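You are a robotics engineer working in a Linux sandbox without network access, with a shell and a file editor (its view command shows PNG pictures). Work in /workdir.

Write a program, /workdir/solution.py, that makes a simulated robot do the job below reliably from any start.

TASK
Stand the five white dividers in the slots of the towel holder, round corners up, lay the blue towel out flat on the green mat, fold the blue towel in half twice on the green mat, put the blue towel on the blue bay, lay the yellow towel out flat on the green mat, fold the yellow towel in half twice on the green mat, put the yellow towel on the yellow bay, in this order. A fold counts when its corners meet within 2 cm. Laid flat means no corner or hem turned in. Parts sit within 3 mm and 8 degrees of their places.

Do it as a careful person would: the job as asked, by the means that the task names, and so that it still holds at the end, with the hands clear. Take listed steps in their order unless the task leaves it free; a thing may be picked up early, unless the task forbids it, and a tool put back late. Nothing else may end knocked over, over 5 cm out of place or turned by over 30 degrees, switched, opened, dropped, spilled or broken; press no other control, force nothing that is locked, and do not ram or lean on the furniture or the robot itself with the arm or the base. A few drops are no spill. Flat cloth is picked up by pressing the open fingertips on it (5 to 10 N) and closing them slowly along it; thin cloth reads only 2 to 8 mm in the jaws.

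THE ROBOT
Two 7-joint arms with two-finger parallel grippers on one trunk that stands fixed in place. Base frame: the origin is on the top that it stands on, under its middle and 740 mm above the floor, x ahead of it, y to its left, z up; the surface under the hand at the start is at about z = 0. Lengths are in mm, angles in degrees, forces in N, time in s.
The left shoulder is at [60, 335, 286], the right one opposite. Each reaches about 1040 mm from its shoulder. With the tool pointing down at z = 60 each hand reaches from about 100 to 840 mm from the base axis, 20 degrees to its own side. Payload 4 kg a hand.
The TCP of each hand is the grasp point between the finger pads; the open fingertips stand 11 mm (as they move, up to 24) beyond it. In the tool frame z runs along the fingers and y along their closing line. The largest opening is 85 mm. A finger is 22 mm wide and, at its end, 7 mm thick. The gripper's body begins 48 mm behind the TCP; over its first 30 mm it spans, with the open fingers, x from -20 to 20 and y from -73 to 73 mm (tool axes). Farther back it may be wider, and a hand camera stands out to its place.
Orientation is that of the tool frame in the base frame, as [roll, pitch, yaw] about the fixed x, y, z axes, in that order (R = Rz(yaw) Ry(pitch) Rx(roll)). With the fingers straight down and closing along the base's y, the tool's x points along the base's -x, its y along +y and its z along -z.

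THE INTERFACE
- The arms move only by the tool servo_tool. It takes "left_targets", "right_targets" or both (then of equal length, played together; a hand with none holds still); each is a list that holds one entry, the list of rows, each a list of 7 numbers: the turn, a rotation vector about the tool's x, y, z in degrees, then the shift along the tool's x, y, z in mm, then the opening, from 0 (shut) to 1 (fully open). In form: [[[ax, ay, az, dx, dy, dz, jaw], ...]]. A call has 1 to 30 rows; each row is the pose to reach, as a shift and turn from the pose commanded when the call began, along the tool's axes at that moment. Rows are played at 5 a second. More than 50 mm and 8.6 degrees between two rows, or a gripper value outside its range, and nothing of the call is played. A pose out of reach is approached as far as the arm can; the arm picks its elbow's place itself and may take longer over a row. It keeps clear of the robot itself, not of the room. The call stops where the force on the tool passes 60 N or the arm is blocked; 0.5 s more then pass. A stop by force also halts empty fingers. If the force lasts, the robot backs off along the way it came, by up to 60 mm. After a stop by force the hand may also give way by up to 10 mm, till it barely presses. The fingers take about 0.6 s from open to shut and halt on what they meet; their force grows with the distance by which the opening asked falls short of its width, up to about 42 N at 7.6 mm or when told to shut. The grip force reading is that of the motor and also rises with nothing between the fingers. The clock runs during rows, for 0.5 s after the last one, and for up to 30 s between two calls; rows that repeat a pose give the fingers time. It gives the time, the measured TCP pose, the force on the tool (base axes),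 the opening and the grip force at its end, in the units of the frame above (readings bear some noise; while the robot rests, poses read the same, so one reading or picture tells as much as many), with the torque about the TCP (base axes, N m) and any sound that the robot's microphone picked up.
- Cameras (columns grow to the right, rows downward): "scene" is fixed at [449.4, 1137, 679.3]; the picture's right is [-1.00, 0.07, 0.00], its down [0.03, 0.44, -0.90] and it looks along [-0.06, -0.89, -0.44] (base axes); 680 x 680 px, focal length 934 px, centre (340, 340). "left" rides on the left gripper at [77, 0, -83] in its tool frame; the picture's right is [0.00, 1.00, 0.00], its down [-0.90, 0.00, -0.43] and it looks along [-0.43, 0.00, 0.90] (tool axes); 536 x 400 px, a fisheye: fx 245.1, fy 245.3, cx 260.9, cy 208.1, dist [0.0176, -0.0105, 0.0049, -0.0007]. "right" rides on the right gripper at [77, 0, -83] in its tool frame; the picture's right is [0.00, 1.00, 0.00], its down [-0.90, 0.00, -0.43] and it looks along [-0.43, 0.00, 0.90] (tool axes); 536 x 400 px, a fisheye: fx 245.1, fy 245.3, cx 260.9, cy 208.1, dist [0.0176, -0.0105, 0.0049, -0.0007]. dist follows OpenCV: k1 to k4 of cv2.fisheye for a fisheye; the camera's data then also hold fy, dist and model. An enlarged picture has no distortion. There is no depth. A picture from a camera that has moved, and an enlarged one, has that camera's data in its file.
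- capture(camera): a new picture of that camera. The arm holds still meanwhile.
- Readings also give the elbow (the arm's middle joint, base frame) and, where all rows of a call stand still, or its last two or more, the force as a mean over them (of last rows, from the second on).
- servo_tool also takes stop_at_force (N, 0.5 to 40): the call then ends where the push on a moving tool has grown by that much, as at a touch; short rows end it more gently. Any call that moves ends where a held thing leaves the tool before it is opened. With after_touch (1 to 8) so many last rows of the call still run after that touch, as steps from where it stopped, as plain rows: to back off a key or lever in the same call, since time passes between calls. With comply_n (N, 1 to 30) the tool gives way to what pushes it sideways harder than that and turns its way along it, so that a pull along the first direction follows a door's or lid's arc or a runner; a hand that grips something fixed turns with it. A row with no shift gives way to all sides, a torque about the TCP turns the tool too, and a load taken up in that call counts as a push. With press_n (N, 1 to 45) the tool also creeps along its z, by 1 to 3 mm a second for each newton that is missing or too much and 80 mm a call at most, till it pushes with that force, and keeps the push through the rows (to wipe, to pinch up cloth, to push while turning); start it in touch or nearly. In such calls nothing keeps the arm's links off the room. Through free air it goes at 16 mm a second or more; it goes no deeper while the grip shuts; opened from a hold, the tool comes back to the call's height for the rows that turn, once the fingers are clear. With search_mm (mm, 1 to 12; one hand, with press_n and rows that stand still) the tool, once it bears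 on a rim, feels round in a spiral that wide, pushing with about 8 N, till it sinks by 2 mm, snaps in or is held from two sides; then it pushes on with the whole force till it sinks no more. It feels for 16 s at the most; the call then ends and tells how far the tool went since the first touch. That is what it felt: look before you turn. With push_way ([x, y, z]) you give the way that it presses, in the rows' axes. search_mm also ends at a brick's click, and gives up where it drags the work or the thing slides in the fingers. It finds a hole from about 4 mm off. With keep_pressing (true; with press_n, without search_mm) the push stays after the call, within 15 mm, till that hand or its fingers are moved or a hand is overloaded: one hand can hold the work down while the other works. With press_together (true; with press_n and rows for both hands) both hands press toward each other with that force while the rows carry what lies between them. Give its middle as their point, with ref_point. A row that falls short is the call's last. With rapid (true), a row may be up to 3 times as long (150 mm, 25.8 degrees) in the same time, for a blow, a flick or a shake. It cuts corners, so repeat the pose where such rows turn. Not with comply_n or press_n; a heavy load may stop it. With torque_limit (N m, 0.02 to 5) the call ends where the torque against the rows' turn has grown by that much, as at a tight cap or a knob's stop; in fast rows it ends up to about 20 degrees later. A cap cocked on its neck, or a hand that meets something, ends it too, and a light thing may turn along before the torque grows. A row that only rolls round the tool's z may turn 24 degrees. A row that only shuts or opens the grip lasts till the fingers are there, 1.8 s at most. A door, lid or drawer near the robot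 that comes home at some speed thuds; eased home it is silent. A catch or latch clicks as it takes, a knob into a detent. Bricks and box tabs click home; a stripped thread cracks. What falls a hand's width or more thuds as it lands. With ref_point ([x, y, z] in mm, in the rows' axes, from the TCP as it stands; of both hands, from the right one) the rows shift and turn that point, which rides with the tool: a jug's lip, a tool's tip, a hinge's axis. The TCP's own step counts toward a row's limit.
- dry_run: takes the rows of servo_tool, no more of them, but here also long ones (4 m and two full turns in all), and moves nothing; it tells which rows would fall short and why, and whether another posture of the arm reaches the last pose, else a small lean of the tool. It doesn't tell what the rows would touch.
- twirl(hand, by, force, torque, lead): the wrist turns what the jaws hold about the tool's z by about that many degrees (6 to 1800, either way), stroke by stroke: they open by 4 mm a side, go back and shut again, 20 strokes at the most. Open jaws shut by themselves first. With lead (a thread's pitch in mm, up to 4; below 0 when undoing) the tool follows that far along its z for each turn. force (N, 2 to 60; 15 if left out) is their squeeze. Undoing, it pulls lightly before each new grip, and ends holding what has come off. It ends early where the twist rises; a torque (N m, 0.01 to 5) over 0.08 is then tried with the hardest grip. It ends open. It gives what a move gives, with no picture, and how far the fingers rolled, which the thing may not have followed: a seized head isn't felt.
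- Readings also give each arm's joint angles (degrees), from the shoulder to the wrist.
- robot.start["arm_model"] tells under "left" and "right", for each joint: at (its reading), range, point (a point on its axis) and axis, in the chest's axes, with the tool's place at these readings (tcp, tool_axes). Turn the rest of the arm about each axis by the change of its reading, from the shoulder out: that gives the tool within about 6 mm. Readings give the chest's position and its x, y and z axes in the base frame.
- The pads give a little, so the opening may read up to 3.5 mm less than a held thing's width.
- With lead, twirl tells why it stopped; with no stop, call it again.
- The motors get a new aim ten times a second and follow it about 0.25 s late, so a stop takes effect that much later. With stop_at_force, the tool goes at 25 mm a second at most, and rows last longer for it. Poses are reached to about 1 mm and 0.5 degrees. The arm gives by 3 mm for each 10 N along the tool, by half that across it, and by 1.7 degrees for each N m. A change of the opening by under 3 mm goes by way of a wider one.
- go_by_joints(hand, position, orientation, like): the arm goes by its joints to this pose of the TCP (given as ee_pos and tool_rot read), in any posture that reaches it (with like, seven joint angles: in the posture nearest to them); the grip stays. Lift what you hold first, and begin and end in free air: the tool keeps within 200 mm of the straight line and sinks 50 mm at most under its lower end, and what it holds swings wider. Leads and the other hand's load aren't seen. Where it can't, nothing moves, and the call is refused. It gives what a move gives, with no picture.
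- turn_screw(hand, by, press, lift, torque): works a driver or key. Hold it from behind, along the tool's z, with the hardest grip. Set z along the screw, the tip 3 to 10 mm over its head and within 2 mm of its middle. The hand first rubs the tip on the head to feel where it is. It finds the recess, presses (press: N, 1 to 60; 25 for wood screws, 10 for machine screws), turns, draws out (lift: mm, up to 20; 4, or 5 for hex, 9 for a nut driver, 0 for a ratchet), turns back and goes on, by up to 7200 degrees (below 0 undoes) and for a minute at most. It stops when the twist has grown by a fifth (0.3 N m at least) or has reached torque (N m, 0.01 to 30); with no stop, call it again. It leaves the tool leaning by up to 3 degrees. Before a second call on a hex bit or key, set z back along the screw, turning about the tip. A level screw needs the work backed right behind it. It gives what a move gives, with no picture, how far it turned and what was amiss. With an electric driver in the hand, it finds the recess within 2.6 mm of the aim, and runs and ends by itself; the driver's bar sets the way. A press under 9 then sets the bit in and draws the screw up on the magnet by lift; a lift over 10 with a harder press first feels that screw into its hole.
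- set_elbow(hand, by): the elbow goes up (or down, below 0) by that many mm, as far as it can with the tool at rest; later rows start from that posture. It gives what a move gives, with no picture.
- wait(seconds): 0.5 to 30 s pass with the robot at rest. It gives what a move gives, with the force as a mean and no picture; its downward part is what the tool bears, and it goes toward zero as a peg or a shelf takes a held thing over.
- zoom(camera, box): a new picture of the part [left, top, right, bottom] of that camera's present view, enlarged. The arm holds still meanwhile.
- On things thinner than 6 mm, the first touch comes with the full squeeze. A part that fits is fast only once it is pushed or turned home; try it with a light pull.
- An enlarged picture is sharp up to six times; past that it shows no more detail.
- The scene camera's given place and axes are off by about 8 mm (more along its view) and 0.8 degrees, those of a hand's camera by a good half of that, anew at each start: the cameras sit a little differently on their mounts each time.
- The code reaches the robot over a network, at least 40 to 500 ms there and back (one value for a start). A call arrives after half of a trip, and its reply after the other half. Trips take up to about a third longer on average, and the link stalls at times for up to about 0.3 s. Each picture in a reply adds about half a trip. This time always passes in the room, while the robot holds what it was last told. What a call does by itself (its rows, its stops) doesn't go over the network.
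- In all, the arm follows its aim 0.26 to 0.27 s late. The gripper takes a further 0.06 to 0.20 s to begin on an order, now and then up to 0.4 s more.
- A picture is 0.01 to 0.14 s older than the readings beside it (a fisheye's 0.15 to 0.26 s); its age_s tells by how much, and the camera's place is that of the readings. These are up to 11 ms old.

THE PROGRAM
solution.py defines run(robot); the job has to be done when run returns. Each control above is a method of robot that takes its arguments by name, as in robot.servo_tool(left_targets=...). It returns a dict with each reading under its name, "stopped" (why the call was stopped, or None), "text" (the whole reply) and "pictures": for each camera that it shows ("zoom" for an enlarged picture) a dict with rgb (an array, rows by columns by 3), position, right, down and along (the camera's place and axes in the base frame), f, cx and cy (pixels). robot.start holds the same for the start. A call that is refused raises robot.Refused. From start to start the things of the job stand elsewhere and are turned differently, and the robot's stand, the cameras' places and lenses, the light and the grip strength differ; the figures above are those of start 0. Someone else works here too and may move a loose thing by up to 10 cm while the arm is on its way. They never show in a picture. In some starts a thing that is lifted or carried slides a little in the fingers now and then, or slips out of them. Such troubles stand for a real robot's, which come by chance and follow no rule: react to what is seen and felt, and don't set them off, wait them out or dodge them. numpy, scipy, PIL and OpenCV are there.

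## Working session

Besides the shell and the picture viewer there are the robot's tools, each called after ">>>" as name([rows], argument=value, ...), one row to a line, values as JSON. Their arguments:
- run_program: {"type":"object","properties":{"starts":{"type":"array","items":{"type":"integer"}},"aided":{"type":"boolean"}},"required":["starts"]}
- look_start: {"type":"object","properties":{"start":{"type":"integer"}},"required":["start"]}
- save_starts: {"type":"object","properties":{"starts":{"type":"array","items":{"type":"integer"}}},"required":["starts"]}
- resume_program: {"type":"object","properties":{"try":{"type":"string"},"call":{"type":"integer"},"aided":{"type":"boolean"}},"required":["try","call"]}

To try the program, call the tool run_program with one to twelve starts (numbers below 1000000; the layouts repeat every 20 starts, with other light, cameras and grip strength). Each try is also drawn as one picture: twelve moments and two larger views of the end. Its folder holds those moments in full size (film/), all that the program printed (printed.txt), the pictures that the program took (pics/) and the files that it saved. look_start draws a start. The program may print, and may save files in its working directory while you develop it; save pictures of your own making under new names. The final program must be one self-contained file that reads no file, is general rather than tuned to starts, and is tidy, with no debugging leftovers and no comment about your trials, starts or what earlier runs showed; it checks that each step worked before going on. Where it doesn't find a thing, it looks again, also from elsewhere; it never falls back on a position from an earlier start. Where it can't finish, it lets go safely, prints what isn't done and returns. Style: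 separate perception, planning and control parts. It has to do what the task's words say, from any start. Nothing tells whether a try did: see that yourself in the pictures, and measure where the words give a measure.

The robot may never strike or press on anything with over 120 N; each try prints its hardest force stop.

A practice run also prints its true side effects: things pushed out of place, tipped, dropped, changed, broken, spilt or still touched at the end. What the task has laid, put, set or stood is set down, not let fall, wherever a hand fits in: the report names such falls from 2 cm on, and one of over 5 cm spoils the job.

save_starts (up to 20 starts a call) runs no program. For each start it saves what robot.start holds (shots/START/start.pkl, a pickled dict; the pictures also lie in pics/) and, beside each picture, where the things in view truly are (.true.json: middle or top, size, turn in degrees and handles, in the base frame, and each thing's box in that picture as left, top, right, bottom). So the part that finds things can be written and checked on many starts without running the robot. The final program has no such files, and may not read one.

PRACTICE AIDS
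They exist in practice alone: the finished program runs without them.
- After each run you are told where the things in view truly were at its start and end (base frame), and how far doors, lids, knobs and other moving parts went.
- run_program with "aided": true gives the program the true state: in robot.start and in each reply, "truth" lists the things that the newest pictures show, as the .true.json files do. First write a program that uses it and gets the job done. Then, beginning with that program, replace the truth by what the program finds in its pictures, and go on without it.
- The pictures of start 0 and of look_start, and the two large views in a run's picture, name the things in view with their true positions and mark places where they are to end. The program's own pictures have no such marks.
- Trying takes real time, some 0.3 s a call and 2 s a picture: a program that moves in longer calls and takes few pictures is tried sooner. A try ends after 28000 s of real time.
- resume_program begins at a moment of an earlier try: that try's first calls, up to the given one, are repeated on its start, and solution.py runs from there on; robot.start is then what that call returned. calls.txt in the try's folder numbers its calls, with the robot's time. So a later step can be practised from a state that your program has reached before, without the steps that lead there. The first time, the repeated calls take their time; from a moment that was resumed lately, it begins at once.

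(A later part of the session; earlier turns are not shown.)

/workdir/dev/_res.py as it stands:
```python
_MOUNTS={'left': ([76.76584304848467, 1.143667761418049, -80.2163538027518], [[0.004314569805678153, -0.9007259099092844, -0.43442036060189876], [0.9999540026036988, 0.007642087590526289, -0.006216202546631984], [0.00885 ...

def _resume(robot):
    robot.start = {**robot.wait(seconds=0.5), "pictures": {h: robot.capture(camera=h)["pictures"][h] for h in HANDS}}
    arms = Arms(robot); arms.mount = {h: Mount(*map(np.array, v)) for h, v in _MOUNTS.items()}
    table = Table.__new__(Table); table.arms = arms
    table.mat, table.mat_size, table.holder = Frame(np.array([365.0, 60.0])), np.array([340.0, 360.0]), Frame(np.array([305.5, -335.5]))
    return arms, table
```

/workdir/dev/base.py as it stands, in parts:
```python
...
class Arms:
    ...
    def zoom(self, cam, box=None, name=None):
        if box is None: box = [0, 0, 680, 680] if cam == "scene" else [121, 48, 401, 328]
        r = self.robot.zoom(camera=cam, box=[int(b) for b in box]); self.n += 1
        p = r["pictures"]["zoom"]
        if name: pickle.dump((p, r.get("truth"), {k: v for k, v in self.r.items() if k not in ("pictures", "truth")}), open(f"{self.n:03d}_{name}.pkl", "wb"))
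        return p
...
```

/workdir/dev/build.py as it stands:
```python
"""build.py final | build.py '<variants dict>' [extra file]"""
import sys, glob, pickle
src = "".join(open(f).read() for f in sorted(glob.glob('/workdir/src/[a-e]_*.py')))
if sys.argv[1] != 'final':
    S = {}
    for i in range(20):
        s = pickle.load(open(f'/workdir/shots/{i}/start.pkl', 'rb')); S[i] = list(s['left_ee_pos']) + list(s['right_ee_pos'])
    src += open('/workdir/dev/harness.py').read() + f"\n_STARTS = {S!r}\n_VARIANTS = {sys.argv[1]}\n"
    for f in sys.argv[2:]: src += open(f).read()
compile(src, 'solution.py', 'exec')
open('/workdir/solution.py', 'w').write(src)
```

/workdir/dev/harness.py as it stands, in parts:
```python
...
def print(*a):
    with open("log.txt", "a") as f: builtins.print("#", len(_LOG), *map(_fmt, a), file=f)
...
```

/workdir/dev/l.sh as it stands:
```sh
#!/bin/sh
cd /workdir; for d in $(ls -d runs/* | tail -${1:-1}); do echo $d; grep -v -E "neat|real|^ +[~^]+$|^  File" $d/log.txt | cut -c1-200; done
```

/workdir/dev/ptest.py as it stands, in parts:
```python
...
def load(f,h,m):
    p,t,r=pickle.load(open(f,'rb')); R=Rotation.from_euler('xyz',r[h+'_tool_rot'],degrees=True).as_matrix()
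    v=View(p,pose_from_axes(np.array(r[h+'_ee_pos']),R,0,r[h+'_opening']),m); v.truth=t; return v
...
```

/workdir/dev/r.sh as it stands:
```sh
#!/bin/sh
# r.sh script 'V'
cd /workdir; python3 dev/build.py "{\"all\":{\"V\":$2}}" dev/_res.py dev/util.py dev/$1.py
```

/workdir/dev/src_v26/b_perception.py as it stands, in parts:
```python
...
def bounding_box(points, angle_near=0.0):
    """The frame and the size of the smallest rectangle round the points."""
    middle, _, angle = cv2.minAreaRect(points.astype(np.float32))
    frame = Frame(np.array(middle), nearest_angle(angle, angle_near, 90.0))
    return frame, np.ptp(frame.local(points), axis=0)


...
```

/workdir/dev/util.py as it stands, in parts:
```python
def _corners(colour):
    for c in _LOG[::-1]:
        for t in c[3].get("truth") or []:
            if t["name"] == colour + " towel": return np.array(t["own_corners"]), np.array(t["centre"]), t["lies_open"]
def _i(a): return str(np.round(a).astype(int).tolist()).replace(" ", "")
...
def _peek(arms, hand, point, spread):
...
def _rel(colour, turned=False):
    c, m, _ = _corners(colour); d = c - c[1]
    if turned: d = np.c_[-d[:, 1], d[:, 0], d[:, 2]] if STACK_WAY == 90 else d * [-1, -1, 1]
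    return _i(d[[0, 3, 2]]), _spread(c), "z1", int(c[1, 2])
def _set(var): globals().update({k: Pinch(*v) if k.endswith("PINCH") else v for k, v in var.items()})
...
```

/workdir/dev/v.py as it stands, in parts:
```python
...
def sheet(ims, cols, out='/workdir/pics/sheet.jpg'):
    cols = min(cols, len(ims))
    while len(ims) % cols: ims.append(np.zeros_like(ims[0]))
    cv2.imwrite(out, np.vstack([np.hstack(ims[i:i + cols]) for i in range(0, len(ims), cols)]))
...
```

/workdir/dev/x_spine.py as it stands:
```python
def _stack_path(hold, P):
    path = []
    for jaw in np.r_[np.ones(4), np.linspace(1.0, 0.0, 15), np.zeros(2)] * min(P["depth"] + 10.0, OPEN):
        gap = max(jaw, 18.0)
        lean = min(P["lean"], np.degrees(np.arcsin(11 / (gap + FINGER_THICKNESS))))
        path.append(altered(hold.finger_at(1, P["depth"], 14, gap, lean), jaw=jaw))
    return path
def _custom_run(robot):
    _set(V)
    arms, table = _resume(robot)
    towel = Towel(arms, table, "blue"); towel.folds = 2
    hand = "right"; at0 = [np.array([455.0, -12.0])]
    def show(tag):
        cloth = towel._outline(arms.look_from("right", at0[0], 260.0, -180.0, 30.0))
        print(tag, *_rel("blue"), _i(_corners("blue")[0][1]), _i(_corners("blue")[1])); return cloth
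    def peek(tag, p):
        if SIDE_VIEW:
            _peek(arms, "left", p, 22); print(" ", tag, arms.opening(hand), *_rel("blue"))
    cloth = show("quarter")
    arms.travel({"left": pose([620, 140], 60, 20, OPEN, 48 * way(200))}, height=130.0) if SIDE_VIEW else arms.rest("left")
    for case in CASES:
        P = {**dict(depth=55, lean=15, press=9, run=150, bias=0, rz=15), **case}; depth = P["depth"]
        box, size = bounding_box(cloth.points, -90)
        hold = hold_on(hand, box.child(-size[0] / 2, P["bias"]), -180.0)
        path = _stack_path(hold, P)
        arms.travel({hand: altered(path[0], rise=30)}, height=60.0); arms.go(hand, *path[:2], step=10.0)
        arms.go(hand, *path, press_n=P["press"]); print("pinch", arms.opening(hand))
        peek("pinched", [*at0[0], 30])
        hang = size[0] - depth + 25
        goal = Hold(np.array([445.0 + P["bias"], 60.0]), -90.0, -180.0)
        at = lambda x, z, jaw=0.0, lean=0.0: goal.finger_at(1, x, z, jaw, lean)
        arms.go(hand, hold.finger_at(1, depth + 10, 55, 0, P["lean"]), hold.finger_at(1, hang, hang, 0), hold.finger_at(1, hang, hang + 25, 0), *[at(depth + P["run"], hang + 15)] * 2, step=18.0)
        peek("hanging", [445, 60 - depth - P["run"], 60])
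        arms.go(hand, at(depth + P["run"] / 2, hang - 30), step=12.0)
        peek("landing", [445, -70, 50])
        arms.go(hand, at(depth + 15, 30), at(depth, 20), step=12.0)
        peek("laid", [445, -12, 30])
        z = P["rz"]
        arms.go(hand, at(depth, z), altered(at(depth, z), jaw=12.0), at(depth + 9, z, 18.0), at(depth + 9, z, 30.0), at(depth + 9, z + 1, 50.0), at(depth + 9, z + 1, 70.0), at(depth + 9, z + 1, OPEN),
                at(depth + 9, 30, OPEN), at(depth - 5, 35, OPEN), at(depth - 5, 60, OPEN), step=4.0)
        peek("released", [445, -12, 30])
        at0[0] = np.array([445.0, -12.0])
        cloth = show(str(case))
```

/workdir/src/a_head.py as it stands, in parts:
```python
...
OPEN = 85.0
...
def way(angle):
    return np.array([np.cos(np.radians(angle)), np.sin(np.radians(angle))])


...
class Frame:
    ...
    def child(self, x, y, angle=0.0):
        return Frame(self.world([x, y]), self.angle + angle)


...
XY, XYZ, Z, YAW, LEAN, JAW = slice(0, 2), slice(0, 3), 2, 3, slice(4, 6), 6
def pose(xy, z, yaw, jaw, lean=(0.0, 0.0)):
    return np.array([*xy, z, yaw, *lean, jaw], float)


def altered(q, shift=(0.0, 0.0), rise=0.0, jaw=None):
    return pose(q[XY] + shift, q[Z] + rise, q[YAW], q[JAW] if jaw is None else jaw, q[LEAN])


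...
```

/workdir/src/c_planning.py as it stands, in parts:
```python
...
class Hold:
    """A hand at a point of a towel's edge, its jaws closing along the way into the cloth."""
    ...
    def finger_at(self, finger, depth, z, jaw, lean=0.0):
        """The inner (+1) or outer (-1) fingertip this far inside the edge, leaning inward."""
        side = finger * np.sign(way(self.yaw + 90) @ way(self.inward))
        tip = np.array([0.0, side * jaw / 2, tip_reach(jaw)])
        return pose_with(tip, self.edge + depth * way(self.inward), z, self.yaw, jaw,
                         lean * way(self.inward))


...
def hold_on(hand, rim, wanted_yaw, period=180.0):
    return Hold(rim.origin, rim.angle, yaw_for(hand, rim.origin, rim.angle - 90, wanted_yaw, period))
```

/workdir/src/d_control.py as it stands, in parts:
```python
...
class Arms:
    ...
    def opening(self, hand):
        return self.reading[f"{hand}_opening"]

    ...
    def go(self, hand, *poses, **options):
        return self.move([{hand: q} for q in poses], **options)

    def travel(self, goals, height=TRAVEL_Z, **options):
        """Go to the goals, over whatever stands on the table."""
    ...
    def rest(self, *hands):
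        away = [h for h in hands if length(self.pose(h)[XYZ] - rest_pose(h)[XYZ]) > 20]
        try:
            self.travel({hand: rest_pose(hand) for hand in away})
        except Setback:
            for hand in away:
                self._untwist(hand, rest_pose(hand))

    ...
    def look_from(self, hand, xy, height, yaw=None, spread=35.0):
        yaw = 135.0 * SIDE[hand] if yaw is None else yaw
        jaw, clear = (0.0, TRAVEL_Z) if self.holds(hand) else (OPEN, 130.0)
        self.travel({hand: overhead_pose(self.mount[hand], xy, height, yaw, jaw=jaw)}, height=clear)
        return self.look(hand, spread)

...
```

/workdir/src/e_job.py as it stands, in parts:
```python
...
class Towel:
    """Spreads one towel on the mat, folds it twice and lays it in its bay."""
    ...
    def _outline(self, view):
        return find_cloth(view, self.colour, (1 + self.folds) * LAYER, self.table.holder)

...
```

>>> resume_program(try="050_start13", call=111, aided=true)

```text
start 13: the program ran to its end; ended at 296 s after 5 calls; force stops 0; side effects: none; picture: runs/071_start13/film.png
truly, at the start (base frame, mm): white divider middle [625.0, -400.0, 44.0], turned 14.0 degrees; white divider middle [615.0, -359.0, 44.0], turned 14.0 degrees; white divider middle [604.0, -319.0, 44.0], turned 14.0 degrees; white divider middle [594.0, -278.0, 44.0], turned 14.0 degrees; white divider middle [583.0, -237.0, 44.0], turned 14.0 degrees; blue towel middle [281.0, 348.0, 23.0], its own corners [[221.0, 386.0, 3.0], [297.0, 330.0, 4.0], [364.0, 234.0, 12.0], [226.0, 411.0, 38.0]], 27% lying open; green mat top [365.0, 60.0, 0.0], turned -90.0 degrees; blue bay top [305.0, -237.0, 12.0], turned -90.0 degrees; yellow towel middle [481.0, 348.0,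 23.0], its own corners [[421.0, 386.0, 3.0], [497.0, 330.0, 4.0], [566.0, 236.0, 12.0], [426.0, 409.0, 37.0]], 27% lying open; yellow bay top [305.0, -433.0, 12.0], turned -90.0 degrees; divider stand middle [604.0, -319.0, 9.0], turned 14.0 degrees; wooden towel holder middle [315.0, -335.0, 13.0], turned -90.0 degrees
truly, at the end (base frame, mm): white divider middle [625.0, -400.0, 44.0], turned 14.0 degrees; white divider middle [615.0, -359.0, 44.0], turned 14.0 degrees; white divider middle [604.0, -319.0, 44.0], turned 14.0 degrees; white divider middle [594.0, -278.0, 44.0], turned 14.0 degrees; white divider middle [583.0, -237.0, 44.0], turned 14.0 degrees; blue towel middle [455.0, -12.0, 13.0], its own corners [[519.0, -73.0, 3.0], [518.0, -73.0, 21.0], [521.0, -74.0, 14.0], [519.0, -80.0, 9.0]], 27% lying open; green mat top [365.0, 60.0, 0.0], turned -90.0 degrees; blue bay top [305.0, -237.0, 12.0], turned -90.0 degrees; yellow towel middle [481.0, 348.0, 23.0], its own corners [[421.0, 386.0, 3.0], [497.0, 330.0, 4.0], [566.0, 236.0, 12.0], [426.0, 409.0, 37.0]], 27% lying open; yellow bay top [305.0, -433.0, 12.0], turned -90.0 degrees; wooden towel holder middle [315.0, -335.0, 13.0], turned -90.0 degrees; divider stand middle [604.0, -319.0, 9.0], turned 14.0 degrees
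```

```bash
cd /workdir && sh dev/l.sh; cat > dev/sh.py <<'EOF'
import sys,glob
from PIL import Image
run=sorted(glob.glob('/workdir/runs/'+sys.argv[1]+'*'))[-1]
fs=sorted(glob.glob(run+'/pics/*zoom.png'),key=lambda f:int(f.split('/')[-1].split('_')[0]))
fs=eval('fs'+sys.argv[2]); s=int(sys.argv[3]); c=int(sys.argv[4])
S=Image.new('RGB',(s*c,s*((len(fs)+c-1)//c)))
for i,f in enumerate(fs): S.paste(Image.open(f).resize((s,s)),(s*(i%c),s*(i//c)))
S.save('/workdir/pics/sheet.jpg',quality=90)
EOF
python3 dev/sh.py 071 '[1:13]' 260 6
```

```text
runs/071_start13
# 0 variant 19 {'V': {'SIDE_VIEW': 1, 'CASES': [{'run': 130}, {'run': 130}]}}
# 4 NOTE _custom_run/show/look_from/travel [right hand out of reach, approached as far as the arm can: row 8 (row 8: the arm would meet the other arm; short by 5.0 mm and 1.0 degrees)]
# 5 NOTE _custom_run/show/look_from/travel [right hand out of reach, approached as far as the arm can: row 1 (row 1: the arm would meet the other arm; short by 7.0 mm and 1.0 degrees)]
# 5 CRASH Traceback (most recent call last):
    cloth = show("quarter")
    cloth = towel._outline(arms.look_from("right", at0[0], 260.0, -180.0, 30.0))
    self.travel({hand: overhead_pose(self.mount[hand], xy, height, yaw, jaw=jaw)}, height=clear)
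    self.move(together(paths), **options)
    self.go(hand, goal, step=8.0, insist=False, stop_at_force=10.0)
    return self.move([{hand: q} for q in poses], **options)
    raise Setback(f"the {hand} hand fell short of its goal")
<run_path>.Setback: the right hand fell short of its goal
Traceback (most recent call last):
  File "/workdir/dev/sh.py", line 8, in <module>
    S.save('/workdir/pics/sheet.jpg',quality=90)
    ~~~~~~^^^^^^^^^^^^^^^^^^^^^^^^^^^^^^^^^^^^^^
ValueError: cannot write empty image
```

View /workdir/pics/sheet.jpg

```bash
cd /workdir && python3 - <<'EOF'
s=open('dev/x_spine.py').read()
s=s.replace('''    cloth = show("quarter")
''','''    arms.rest("left"); cloth = show("quarter")
''').replace('pose([620, 140], 60, 20, OPEN, 48 * way(200))','pose([600, 130], 65, 205, OPEN, 42 * way(205))')
open('dev/x_spine.py','w').write(s)
EOF
sh dev/r.sh x_spine '{"SIDE_VIEW":1,"CASES":[{"run":130},{"run":130}]}'
```

```text
(no output)
```

>>> resume_program(try="050_start13", call=111, aided=true)

```text
start 13: the program ran to its end; ended at 305 s after 8 calls; force stops 0; side effects: none; picture: runs/072_start13/film.png
truly, at the start (base frame, mm): white divider middle [625.0, -400.0, 44.0], turned 14.0 degrees; white divider middle [615.0, -359.0, 44.0], turned 14.0 degrees; white divider middle [604.0, -319.0, 44.0], turned 14.0 degrees; white divider middle [594.0, -278.0, 44.0], turned 14.0 degrees; white divider middle [583.0, -237.0, 44.0], turned 14.0 degrees; blue towel middle [281.0, 348.0, 23.0], its own corners [[221.0, 386.0, 3.0], [297.0, 330.0, 4.0], [364.0, 234.0, 12.0], [226.0, 411.0, 38.0]], 27% lying open; green mat top [365.0, 60.0, 0.0], turned -90.0 degrees; blue bay top [305.0, -237.0, 12.0], turned -90.0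 degrees; yellow towel middle [481.0, 348.0, 23.0], its own corners [[421.0, 386.0, 3.0], [497.0, 330.0, 4.0], [566.0, 236.0, 12.0], [426.0, 409.0, 37.0]], 27% lying open; yellow bay top [305.0, -433.0, 12.0], turned -90.0 degrees; divider stand middle [604.0, -319.0, 9.0], turned 14.0 degrees; wooden towel holder middle [315.0, -335.0, 13.0], turned -90.0 degrees
truly, at the end (base frame, mm): white divider middle [625.0, -400.0, 44.0], turned 14.0 degrees; white divider middle [615.0, -359.0, 44.0], turned 14.0 degrees; white divider middle [604.0, -319.0, 44.0], turned 14.0 degrees; white divider middle [594.0, -278.0, 44.0], turned 14.0 degrees; white divider middle [583.0, -237.0, 44.0], turned 14.0 degrees; blue towel middle [455.0, -12.0, 13.0], its own corners [[519.0, -73.0, 3.0], [518.0, -73.0, 21.0], [521.0, -74.0, 14.0], [519.0, -80.0, 9.0]], 27% lying open; green mat top [365.0, 60.0, 0.0], turned -90.0 degrees; blue bay top [305.0, -237.0, 12.0], turned -90.0 degrees; yellow towel middle [481.0, 348.0, 23.0], its own corners [[421.0, 386.0, 3.0], [497.0, 330.0, 4.0], [566.0, 236.0, 12.0], [426.0, 409.0, 37.0]], 27% lying open; yellow bay top [305.0, -433.0, 12.0], turned -90.0 degrees; wooden towel holder middle [315.0, -335.0, 13.0], turned -90.0 degrees; divider stand middle [604.0, -319.0, 9.0], turned 14.0 degrees
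```

```bash
cd /workdir && sh dev/l.sh; python3 dev/sh.py 072 '[1:13]' 260 6
```

```text
runs/072_start13
# 0 variant 19 {'V': {'SIDE_VIEW': 1, 'CASES': [{'run': 130}, {'run': 130}]}}
# 7 quarter [[1,0,-18],[1,-7,-12],[3,-1,-7]] [7 18] z1 21 [518,-73,21] [455,-12,13]
# 8 NOTE _custom_run/travel [left hand out of reach, approached as far as the arm can: row 14 (row 14: joint 6 at its end (1 is at the shoulder); short by 13.0 mm and 3.0 degrees) the left forearm lea
# 8 CRASH Traceback (most recent call last):
    arms.travel({"left": pose([600, 130], 65, 205, OPEN, 42 * way(205))}, height=130.0) if SIDE_VIEW else arms.rest("left")
    self.move(together(paths), **options)
    raise Setback(stopped)
<run_path>.Setback: stopped in row 14 (left hand): the arm was blocked (forearm on something outside); the commanded pose is now the measured one
```

View /workdir/pics/sheet.jpg

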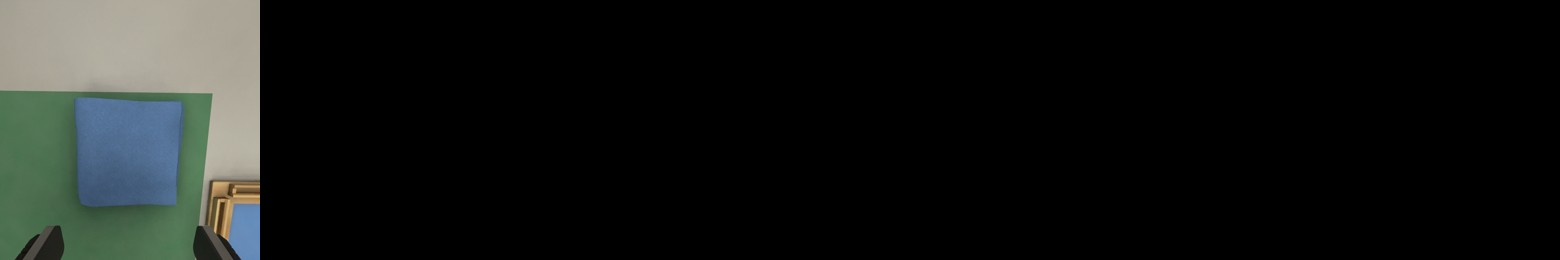

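```bash
cd /workdir && sed -i 's/pose(\[600, 130\], 65, 205, OPEN, 42 \* way(205))/pose([650, 110], 35, 200, OPEN, 20 * way(200))/' dev/x_spine.py && sh dev/r.sh x_spine '{"SIDE_VIEW":1,"CASES":[{"run":130},{"run":130}]}'
```

```text
(no output)
```

>>> resume_program(try="050_start13", call=111, aided=true)

```text
start 13: the program ran to its end; ended at 382 s after 48 calls; force stops 0; side effects: none; picture: runs/073_start13/film.png
truly, at the start (base frame, mm): white divider middle [625.0, -400.0, 44.0], turned 14.0 degrees; white divider middle [615.0, -359.0, 44.0], turned 14.0 degrees; white divider middle [604.0, -319.0, 44.0], turned 14.0 degrees; white divider middle [594.0, -278.0, 44.0], turned 14.0 degrees; white divider middle [583.0, -237.0, 44.0], turned 14.0 degrees; blue towel middle [281.0, 348.0, 23.0], its own corners [[221.0, 386.0, 3.0], [297.0, 330.0, 4.0], [364.0, 234.0, 12.0], [226.0, 411.0, 38.0]], 27% lying open; green mat top [365.0, 60.0, 0.0], turned -90.0 degrees; blue bay top [305.0, -237.0, 12.0], turned -90.0 degrees; yellow towel middle [481.0, 348.0, 23.0], its own corners [[421.0, 386.0, 3.0], [497.0, 330.0, 4.0], [566.0, 236.0, 12.0], [426.0, 409.0, 37.0]], 27% lying open; yellow bay top [305.0, -433.0, 12.0], turned -90.0 degrees; divider stand middle [604.0, -319.0, 9.0], turned 14.0 degrees; wooden towel holder middle [315.0, -335.0, 13.0], turned -90.0 degrees
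truly, at the end (base frame, mm): white divider middle [625.0, -400.0, 44.0], turned 14.0 degrees; white divider middle [615.0, -359.0, 44.0], turned 14.0 degrees; white divider middle [604.0, -319.0, 44.0], turned 14.0 degrees; white divider middle [594.0, -278.0, 44.0], turned 14.0 degrees; white divider middle [583.0, -237.0, 44.0], turned 14.0 degrees; blue towel middle [446.0, -27.0, 14.0], its own corners [[513.0, -94.0, 5.0], [509.0, -86.0, 16.0], [510.0, -86.0, 10.0], [480.0, -105.0, 13.0]], 25% lying open; green mat top [365.0, 60.0, 0.0], turned -90.0 degrees; blue bay top [305.0, -237.0, 12.0], turned -90.0 degrees; yellow towel middle [481.0, 348.0, 23.0], its own corners [[421.0, 386.0, 3.0], [497.0, 330.0, 4.0], [566.0, 236.0, 12.0], [426.0, 409.0, 37.0]], 27% lying open; yellow bay top [305.0, -433.0, 12.0], turned -90.0 degrees; wooden towel holder middle [315.0, -335.0, 13.0], turned -90.0 degrees; divider stand middle [604.0, -319.0, 9.0], turned 14.0 degrees
```

```bash
cd /workdir && sh dev/l.sh; python3 dev/sh.py 073 '[2:14]' 260 6
```

```text
runs/073_start13
# 0 variant 19 {'V': {'SIDE_VIEW': 1, 'CASES': [{'run': 130}, {'run': 130}]}}
# 7 quarter [[1,0,-18],[1,-7,-12],[3,-1,-7]] [7 18] z1 21 [518,-73,21] [455,-12,13]
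# 11 pinch 14.0
# 13   pinched 14.0 [[3,0,-18],[2,-7,-12],[4,-1,-7]] [7 18] z1 21
# 16   hanging 11.0 [[-1,51,-27],[-21,22,-28],[0,19,-9]] [51 57] z1 31
# 19   landing 11.0 [[5,13,-7],[-21,-7,-4],[1,2,-7]] [32 32] z1 13
# 22   laid 11.0 [[10,3,-11],[-15,-11,-5],[3,-1,-6]] [28 29] z1 18
# 25   released 84.9 [[10,3,-11],[-14,-12,-6],[3,-1,-7]] [28 28] z1 18
# 28 {'run': 130} [[10,3,-11],[-14,-12,-6],[3,-1,-7]] [28 28] z1 18 [504,-89,18] [447,-26,14]
# 31 pinch 13.5
# 33   pinched 13.5 [[11,3,-11],[-14,-12,-6],[3,-1,-6]] [29 29] z1 18
# 36   hanging 12.1 [[-3,46,-28],[-31,13,-30],[-3,23,-5]] [46 53] z1 35
# 39   landing 12.1 [[3,-3,-9],[-30,-20,-1],[0,5,-4]] [39 39] z1 12
# 42   laid 12.1 [[3,-7,-10],[-29,-18,-3],[1,1,-6]] [35 35] z1 16
# 45   released 85.4 [[4,-8,-11],[-29,-19,-3],[1,0,-6]] [35 35] z1 16
# 48 {'run': 130} [[4,-8,-11],[-29,-19,-3],[1,0,-6]] [35 35] z1 16 [509,-86,16] [446,-27,14]
```

View /workdir/pics/sheet.jpg

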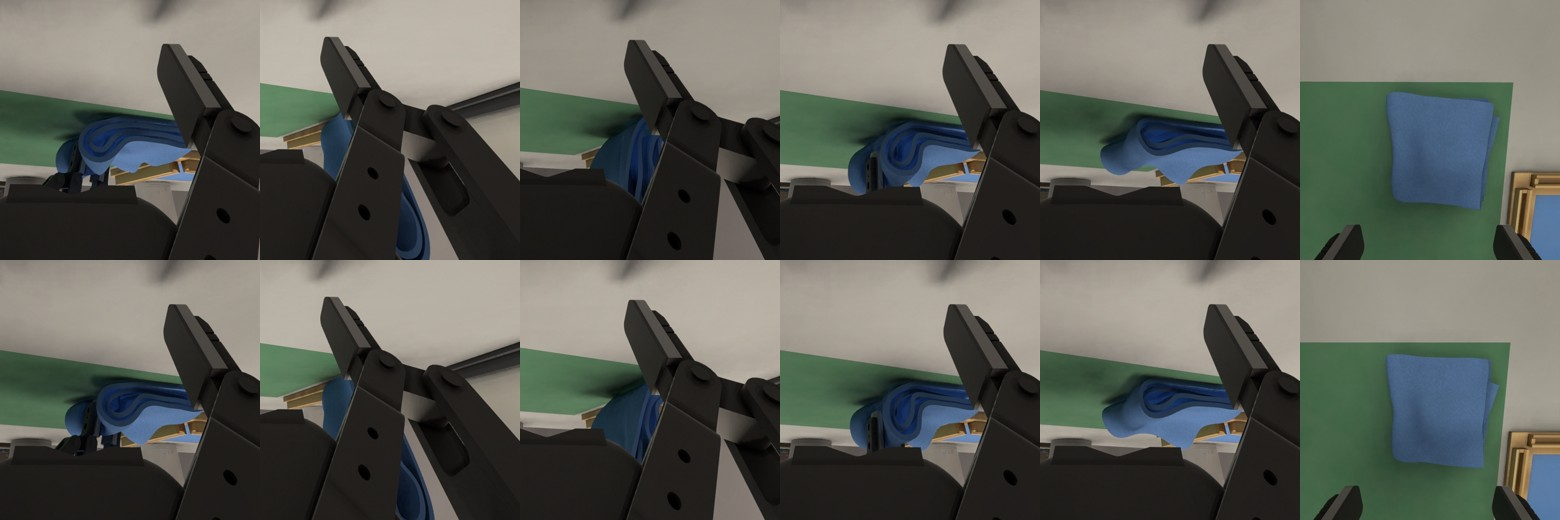

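```bash
cd /workdir && python3 - <<'EOF'
s=open('dev/x_spine.py').read()
a=s.index('def _custom_run')
open('dev/x_spine2.py','w').write(s[:a]+'''def _custom_run(robot):
    _set(V)
    arms, table = _resume(robot)
    towel = Towel(arms, table, "blue"); towel.folds = 2
    hand = "right"; at0 = [np.array([455.0, -12.0])]
    def show(tag):
        cloth = towel._outline(arms.look_from("right", at0[0], 260.0, -180.0, 30.0))
        print(tag, *_rel("blue"), _i(_corners("blue")[0][1]), _i(_corners("blue")[1])); return cloth
    def peek(tag):
        _peek(arms, hand, arms.pose(hand)[XYZ] - [0, 30, 50], 45); print(" ", tag, arms.opening(hand), *_rel("blue"), _i(_corners("blue")[0][1] - arms.pose(hand)[XYZ]))
    def pinch(P, side):
        box, size = bounding_box(cloth.points, side)
        hold = hold_on(hand, box.child(-size[0] / 2, P["bias"]), -180.0)
        path = _stack_path(hold, P)
        arms.travel({hand: altered(path[0], rise=30)}, height=60.0); arms.go(hand, *path[:2], step=10.0)
        arms.go(hand, *path, press_n=P["press"]); return hold, path
    def release(hold, depth, z=15):
        at = lambda x, z, jaw=0.0, lean=0.0: hold.finger_at(1, x, z, jaw, lean)
        arms.go(hand, at(depth, z), altered(at(depth, z), jaw=12.0), at(depth + 9, z, 18.0), at(depth + 9, z, 30.0), at(depth + 9, z + 1, 50.0), at(depth + 9, z + 1, 70.0), at(depth + 9, z + 1, OPEN),
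                at(depth + 9, 30, OPEN), at(depth - 5, 35, OPEN), at(depth - 5, 60, OPEN), step=4.0)
    arms.rest("left"); cloth = show("quarter")
    P = dict(depth=DEPTH, lean=15, press=9, bias=BIAS)
    if HEIGHTS:
        hold, _ = pinch(P, -90); peek("pinched")
        for h in HEIGHTS:
            q = hold.finger_at(1, P["depth"], h, 0.0, LEANED); low = hold.finger_at(1, P["depth"], 18, 0.0, LEANED)
            arms.go(hand, q, step=10.0); peek(f"up {h}")
            arms.go(hand, altered(q, [-170, 0]), step=15.0); peek("aside")
            arms.go(hand, q, step=15.0)
            hold = Hold(hold.edge + [0, h * 0.6], hold.inward, hold.yaw); at0[0] += [0, h * 0.6]
            arms.go(hand, hold.finger_at(1, P["depth"], 18, 0.0, LEANED), step=10.0); peek("down")
        release(hold, P["depth"]); cloth = show("released")
    for case in CASES:
        P = {**dict(depth=62, lean=12, press=9, bias=-18, back=0), **case}
        hold, path = pinch(P, 90); peek("pinched")
        if P["back"]:
            arms.go(hand, *path[::-1], press_n=P["back"]); arms.go(hand, altered(path[0], rise=40))
        else: release(hold, P["depth"])
        cloth = show(str(case))
''')
EOF
sh dev/r.sh x_spine2 '{"DEPTH":50,"BIAS":0,"LEANED":0,"HEIGHTS":[40,60,80],"CASES":[]}'
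```

```text
(no output)
```

>>> resume_program(try="050_start13", call=111, aided=true)

```text
start 13: the program ran to its end; ended at 372 s after 46 calls; force stops 0; side effects: none; picture: runs/074_start13/film.png
truly, at the start (base frame, mm): white divider middle [625.0, -400.0, 44.0], turned 14.0 degrees; white divider middle [615.0, -359.0, 44.0], turned 14.0 degrees; white divider middle [604.0, -319.0, 44.0], turned 14.0 degrees; white divider middle [594.0, -278.0, 44.0], turned 14.0 degrees; white divider middle [583.0, -237.0, 44.0], turned 14.0 degrees; blue towel middle [281.0, 348.0, 23.0], its own corners [[221.0, 386.0, 3.0], [297.0, 330.0, 4.0], [364.0, 234.0, 12.0], [226.0, 411.0, 38.0]], 27% lying open; green mat top [365.0, 60.0, 0.0], turned -90.0 degrees; blue bay top [305.0, -237.0, 12.0], turned -90.0 degrees; yellow towel middle [481.0, 348.0, 23.0], its own corners [[421.0, 386.0, 3.0], [497.0, 330.0, 4.0], [566.0, 236.0, 12.0], [426.0, 409.0, 37.0]], 27% lying open; yellow bay top [305.0, -433.0, 12.0], turned -90.0 degrees; divider stand middle [604.0, -319.0, 9.0], turned 14.0 degrees; wooden towel holder middle [315.0, -335.0, 13.0], turned -90.0 degrees
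truly, at the end (base frame, mm): white divider middle [625.0, -400.0, 44.0], turned 14.0 degrees; white divider middle [615.0, -359.0, 44.0], turned 14.0 degrees; white divider middle [604.0, -319.0, 44.0], turned 14.0 degrees; white divider middle [594.0, -278.0, 44.0], turned 14.0 degrees; white divider middle [583.0, -237.0, 44.0], turned 14.0 degrees; blue towel middle [451.0, 84.0, 13.0], its own corners [[506.0, 13.0, 3.0], [511.0, 20.0, 20.0], [512.0, 21.0, 14.0], [503.0, 7.0, 14.0]], 26% lying open; green mat top [365.0, 60.0, 0.0], turned -90.0 degrees; blue bay top [305.0, -237.0, 12.0], turned -90.0 degrees; yellow towel middle [481.0, 348.0, 23.0], its own corners [[421.0, 386.0, 3.0], [497.0, 330.0, 4.0], [566.0, 236.0, 12.0], [426.0, 409.0, 37.0]], 27% lying open; yellow bay top [305.0, -433.0, 12.0], turned -90.0 degrees
```

```bash
cd /workdir && sh dev/l.sh; python3 dev/sh.py 074 '[2:14]' 260 6; sh dev/r.sh x_spine2 '{"DEPTH":50,"BIAS":0,"LEANED":0,"HEIGHTS":[],"CASES":[{},{},{"back":6},{"back":6},{"bias":10},{"bias":10},{"bias":-45},{"bias":-45}]}'
```

```text
runs/074_start13
# 0 variant 19 {'V': {'DEPTH': 50, 'BIAS': 0, 'LEANED': 0, 'HEIGHTS': [40, 60, 80], 'CASES': []}}
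# 7 quarter [[1,0,-18],[1,-7,-12],[3,-1,-7]] [7 18] z1 21 [518,-73,21] [455,-12,13]
# 12   pinched 10.8 [[2,-1,-18],[2,-8,-11],[4,-1,-6]] [8 18] z1 21 [64,-95,-14]
# 15   up 40 9.9 [[2,0,-18],[1,-7,-11],[3,0,-6]] [7 18] z1 21 [68,-80,-38]
# 18   aside 9.9 [[2,1,-18],[3,-7,-11],[3,1,-6]] [8 18] z1 21 [86,-53,-43]
# 22   down 9.9 [[0,-4,-18],[-2,-10,-9],[3,0,-6]] [11 18] z1 21 [51,-96,-22]
# 25   up 60 9.9 [[1,-1,-16],[-1,-8,-10],[3,2,-5]] [10 16] z1 19 [58,-78,-64]
# 28   aside 9.9 [[1,-1,-17],[2,-8,-9],[2,3,-6]] [11 17] z1 20 [83,-37,-64]
# 32   down 9.9 [[-3,-5,-17],[-6,-12,-6],[2,0,-6]] [14 17] z1 20 [54,-96,-21]
# 35   up 80 9.9 [[-3,0,-14],[-5,-8,-5],[2,4,-4]] [13 14] z1 17 [63,-63,-86]
# 38   aside 9.9 [[0,-2,-15],[0,-9,-5],[2,4,-5]] [13 15] z1 18 [78,-24,-87]
# 42   down 9.9 [[-4,-6,-17],[-7,-12,-6],[2,1,-6]] [15 18] z1 20 [58,-95,-23]
# 46 released [[-5,-7,-17],[-8,-13,-6],[1,1,-6]] [16 19] z1 20 [511,20,20] [451,84,13]
```

>>> resume_program(try="050_start13", call=111, aided=true)

```text
start 13: the program ran to its end; ended at 482 s after 87 calls; force stops 0; side effects: none; picture: runs/075_start13/film.png
truly, at the start (base frame, mm): white divider middle [625.0, -400.0, 44.0], turned 14.0 degrees; white divider middle [615.0, -359.0, 44.0], turned 14.0 degrees; white divider middle [604.0, -319.0, 44.0], turned 14.0 degrees; white divider middle [594.0, -278.0, 44.0], turned 14.0 degrees; white divider middle [583.0, -237.0, 44.0], turned 14.0 degrees; blue towel middle [281.0, 348.0, 23.0], its own corners [[221.0, 386.0, 3.0], [297.0, 330.0, 4.0], [364.0, 234.0, 12.0], [226.0, 411.0, 38.0]], 27% lying open; green mat top [365.0, 60.0, 0.0], turned -90.0 degrees; blue bay top [305.0, -237.0, 12.0], turned -90.0 degrees; yellow towel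 middle [481.0, 348.0, 23.0], its own corners [[421.0, 386.0, 3.0], [497.0, 330.0, 4.0], [566.0, 236.0, 12.0], [426.0, 409.0, 37.0]], 27% lying open; yellow bay top [305.0, -433.0, 12.0], turned -90.0 degrees; divider stand middle [604.0, -319.0, 9.0], turned 14.0 degrees; wooden towel holder middle [315.0, -335.0, 13.0], turned -90.0 degrees
truly, at the end (base frame, mm): white divider middle [625.0, -400.0, 44.0], turned 14.0 degrees; white divider middle [615.0, -359.0, 44.0], turned 14.0 degrees; white divider middle [604.0, -319.0, 44.0], turned 14.0 degrees; white divider middle [594.0, -278.0, 44.0], turned 14.0 degrees; white divider middle [583.0, -237.0, 44.0], turned 14.0 degrees; blue towel middle [439.0, 61.0, 14.0], its own corners [[500.0, 26.0, 3.0], [505.0, 6.0, 33.0], [506.0, 5.0, 24.0], [505.0, 4.0, 12.0]], 25% lying open; green mat top [365.0, 60.0, 0.0], turned -90.0 degrees; blue bay top [305.0, -237.0, 12.0], turned -90.0 degrees; yellow towel middle [481.0, 348.0, 23.0], its own corners [[421.0, 386.0, 3.0], [497.0, 330.0, 4.0], [566.0, 236.0, 12.0], [426.0, 409.0, 37.0]], 27% lying open; yellow bay top [305.0, -433.0, 12.0], turned -90.0 degrees; wooden towel holder middle [315.0, -335.0, 13.0], turned -90.0 degrees; divider stand middle [604.0, -319.0, 9.0], turned 14.0 degrees
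```

```bash
cd /workdir && sh dev/l.sh
```

```text
runs/075_start13
# 0 variant 19 {'V': {'DEPTH': 50, 'BIAS': 0, 'LEANED': 0, 'HEIGHTS': [], 'CASES': [{}, {}, {'back': 6}, {'back': 6}, {'bias': 10}, {'bias': 10}, {'bias': -45}, {'bias': -45}]}}
# 7 quarter [[1,0,-18],[1,-7,-12],[3,-1,-7]] [7 18] z1 21 [518,-73,21] [455,-12,13]
# 12   pinched 15.3 [[-7,-22,-42],[-15,-21,-29],[-1,-12,-19]] [25 47] z1 60 [46,-5,27]
# 17 {} [[-2,-2,-18],[-3,-8,-12],[3,-1,-8]] [9 18] z1 21 [517,-57,21] [453,3,13]
# 22   pinched 15.0 [[-8,-25,-40],[-13,-20,-29],[-4,-13,-18]] [26 47] z1 57 [48,-2,24]
# 27 {} [[-4,-2,-25],[-6,-6,-20],[0,1,-13]] [9 25] z1 28 [513,-41,28] [450,18,14]
# 32   pinched 16.2 [[-7,-19,-41],[-15,-17,-38],[-4,-12,-18]] [22 45] z1 57 [46,-6,24]
# 37 {'back': 6} [[-11,4,-27],[-4,-4,-21],[0,1,-12]] [11 29] z1 30 [512,-37,30] [448,21,15]
# 42   pinched 16.8 [[-8,-15,-38],[-13,-14,-33],[-3,-10,-15]] [19 41] z1 56 [44,-9,23]
# 47 {'back': 6} [[-11,4,-26],[-4,-3,-20],[0,1,-12]] [11 28] z1 29 [511,-33,29] [447,24,15]
# 52   pinched 16.5 [[7,-19,-49],[-3,-23,-39],[6,-11,-24]] [23 53] z1 61 [60,-16,28]
# 57 {'bias': 10} [[0,1,-18],[-6,-8,-16],[-2,-3,-9]] [10 18] z1 21 [502,-28,21] [443,36,14]
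# 62   pinched 15.1 [[5,-12,-43],[-8,-17,-39],[0,-9,-26]] [18 44] z1 54 [60,-27,22]
# 67 {'bias': 10} [[0,1,-18],[-7,-8,-16],[-3,-3,-9]] [11 19] z1 21 [497,-19,21] [438,46,14]
# 72   pinched 14.8 [[4,3,-52],[-3,6,-42],[3,1,-25]] [7 52] z1 55 [19,-10,22]
# 77 {'bias': -45} [[-1,26,-29],[0,2,-22],[3,3,-11]] [26 38] z1 32 [500,-8,32] [439,54,14]
# 82   pinched 14.8 [[0,6,-51],[3,4,-33],[-1,-2,-7]] [8 51] z1 59 [18,-8,26]
# 87 {'bias': -45} [[-5,20,-30],[0,-2,-21],[1,-1,-9]] [22 36] z1 33 [505,6,33] [439,61,14]
```

```bash
cd /workdir && python3 - <<'EOF'
import pickle,glob
s=pickle.load(open(glob.glob('shots/*/start.pkl')[0],'rb'))
m=s['arm_model']['right']
print([ (j['range']) for j in (m['joints'] if 'joints' in m else [v for v in m.values() if isinstance(v,dict)])])
s=open('dev/x_spine2.py').read()
a=s.index('    P = dict(depth=DEPTH')
open('dev/x_ell.py','w').write(s[:a]+'''    if SIDE_VIEW: arms.travel({"left": pose([660, 20], 75, 180, OPEN, 20 * way(180))}, height=130.0)
    for case in CASES:
        P = {**dict(depth=62, lean=12, press=9, bias=0, back=45), **case}; depth = P["depth"]
        box, size = bounding_box(cloth.points, 90)
        hold, path = pinch(P, 90); peek("pinched")
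        R = size[0] - depth
        def swingup(h):
            out = []
            for a in np.linspace(0, 90, 10):
                r = R + 20 * a / 90
                out.append(h.finger_at(1, depth + R - r * np.cos(np.radians(a)), 15 + r * np.sin(np.radians(a)) - 10 * a / 90, 0.0, P["lean"] - (P["lean"] + P["back"]) * min(1, a / 75)))
            return out
        up = swingup(hold); goal = Hold(np.array([450.0 - P["bias"], -88.0]), 90.0, -180.0); down = swingup(goal)[::-1]
        arms.go(hand, *up, altered(up[-1], rise=40), *[altered(down[0], rise=40)] * 3, step=18.0); peek("hanging")
        arms.go(hand, *down, step=12.0); peek("laid")
        release(goal, depth)
        cloth = show(str(case))
''')
EOF
sh dev/r.sh x_ell '{"SIDE_VIEW":0,"CASES":[{},{},{"bias":-18},{"bias":-18}]}'
```

```text
[]
```

>>> resume_program(try="050_start13", call=111, aided=true)

```text
start 13: the program ran to its end; ended at 316 s after 14 calls; force stops 0; side effects: towel blue is still touched; picture: runs/076_start13/film.png
truly, at the start (base frame, mm): white divider middle [625.0, -400.0, 44.0], turned 14.0 degrees; white divider middle [615.0, -359.0, 44.0], turned 14.0 degrees; white divider middle [604.0, -319.0, 44.0], turned 14.0 degrees; white divider middle [594.0, -278.0, 44.0], turned 14.0 degrees; white divider middle [583.0, -237.0, 44.0], turned 14.0 degrees; blue towel middle [281.0, 348.0, 23.0], its own corners [[221.0, 386.0, 3.0], [297.0, 330.0, 4.0], [364.0, 234.0, 12.0], [226.0, 411.0, 38.0]], 27% lying open; green mat top [365.0, 60.0, 0.0], turned -90.0 degrees; blue bay top [305.0, -237.0, 12.0], turned -90.0 degrees; yellow towel middle [481.0, 348.0, 23.0], its own corners [[421.0, 386.0, 3.0], [497.0, 330.0, 4.0], [566.0, 236.0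, 12.0], [426.0, 409.0, 37.0]], 27% lying open; yellow bay top [305.0, -433.0, 12.0], turned -90.0 degrees; divider stand middle [604.0, -319.0, 9.0], turned 14.0 degrees; wooden towel holder middle [315.0, -335.0, 13.0], turned -90.0 degrees
truly, at the end (base frame, mm): white divider middle [625.0, -400.0, 44.0], turned 14.0 degrees; white divider middle [615.0, -359.0, 44.0], turned 14.0 degrees; white divider middle [604.0, -319.0, 44.0], turned 14.0 degrees; white divider middle [594.0, -278.0, 44.0], turned 14.0 degrees; white divider middle [583.0, -237.0, 44.0], turned 14.0 degrees; blue towel middle [450.0, 46.0, 76.0], its own corners [[511.0, 27.0, 125.0], [491.0, 114.0, 106.0], [514.0, 53.0, 129.0], [505.0, 50.0, 137.0]], 12% lying open; green mat top [365.0, 60.0, 0.0], turned -90.0 degrees; blue bay top [305.0, -237.0, 12.0], turned -90.0 degrees; yellow towel middle [481.0, 348.0, 23.0], its own corners [[421.0, 386.0, 3.0], [497.0, 330.0, 4.0], [566.0, 236.0, 12.0], [426.0, 409.0, 37.0]], 27% lying open; yellow bay top [305.0, -433.0, 12.0], turned -90.0 degrees; divider stand middle [604.0, -319.0, 9.0], turned 14.0 degrees; wooden towel holder middle [315.0, -335.0, 13.0], turned -90.0 degrees
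```

```bash
cd /workdir && sh dev/l.sh; python3 dev/sh.py 076 '[2:14]' 300 4
```

```text
runs/076_start13
# 0 variant 19 {'V': {'SIDE_VIEW': 0, 'CASES': [{}, {}, {'bias': -18}, {'bias': -18}]}}
# 7 quarter [[1,0,-18],[1,-7,-12],[3,-1,-7]] [7 18] z1 21 [518,-73,21] [455,-12,13]
# 12   pinched 16.1 [[-1,-17,-28],[-10,-17,-14],[3,-8,-13]] [19 32] z1 50 [56,-18,16]
# 13 NOTE _custom_run [right hand out of reach, approached as far as the arm can: row 13 (row 13: joint 6 at its end (1 is at the shoulder); short by 17.0 mm and 1.0 degrees)]
# 14 NOTE _custom_run [right hand out of reach, approached as far as the arm can: row 2 (row 2: joint 6 at its end (1 is at the shoulder); short by 6.0 mm and 0.0 degrees)]
# 14 CRASH Traceback (most recent call last):
    arms.go(hand, *up, altered(up[-1], rise=40), *[altered(down[0], rise=40)] * 3, step=18.0); peek("hanging")
    return self.move([{hand: q} for q in poses], **options)
    self.go(hand, goal, step=8.0, insist=False, stop_at_force=10.0)
    return self.move([{hand: q} for q in poses], **options)
    raise Setback(f"the {hand} hand fell short of its goal")
<run_path>.Setback: the right hand fell short of its goal
```

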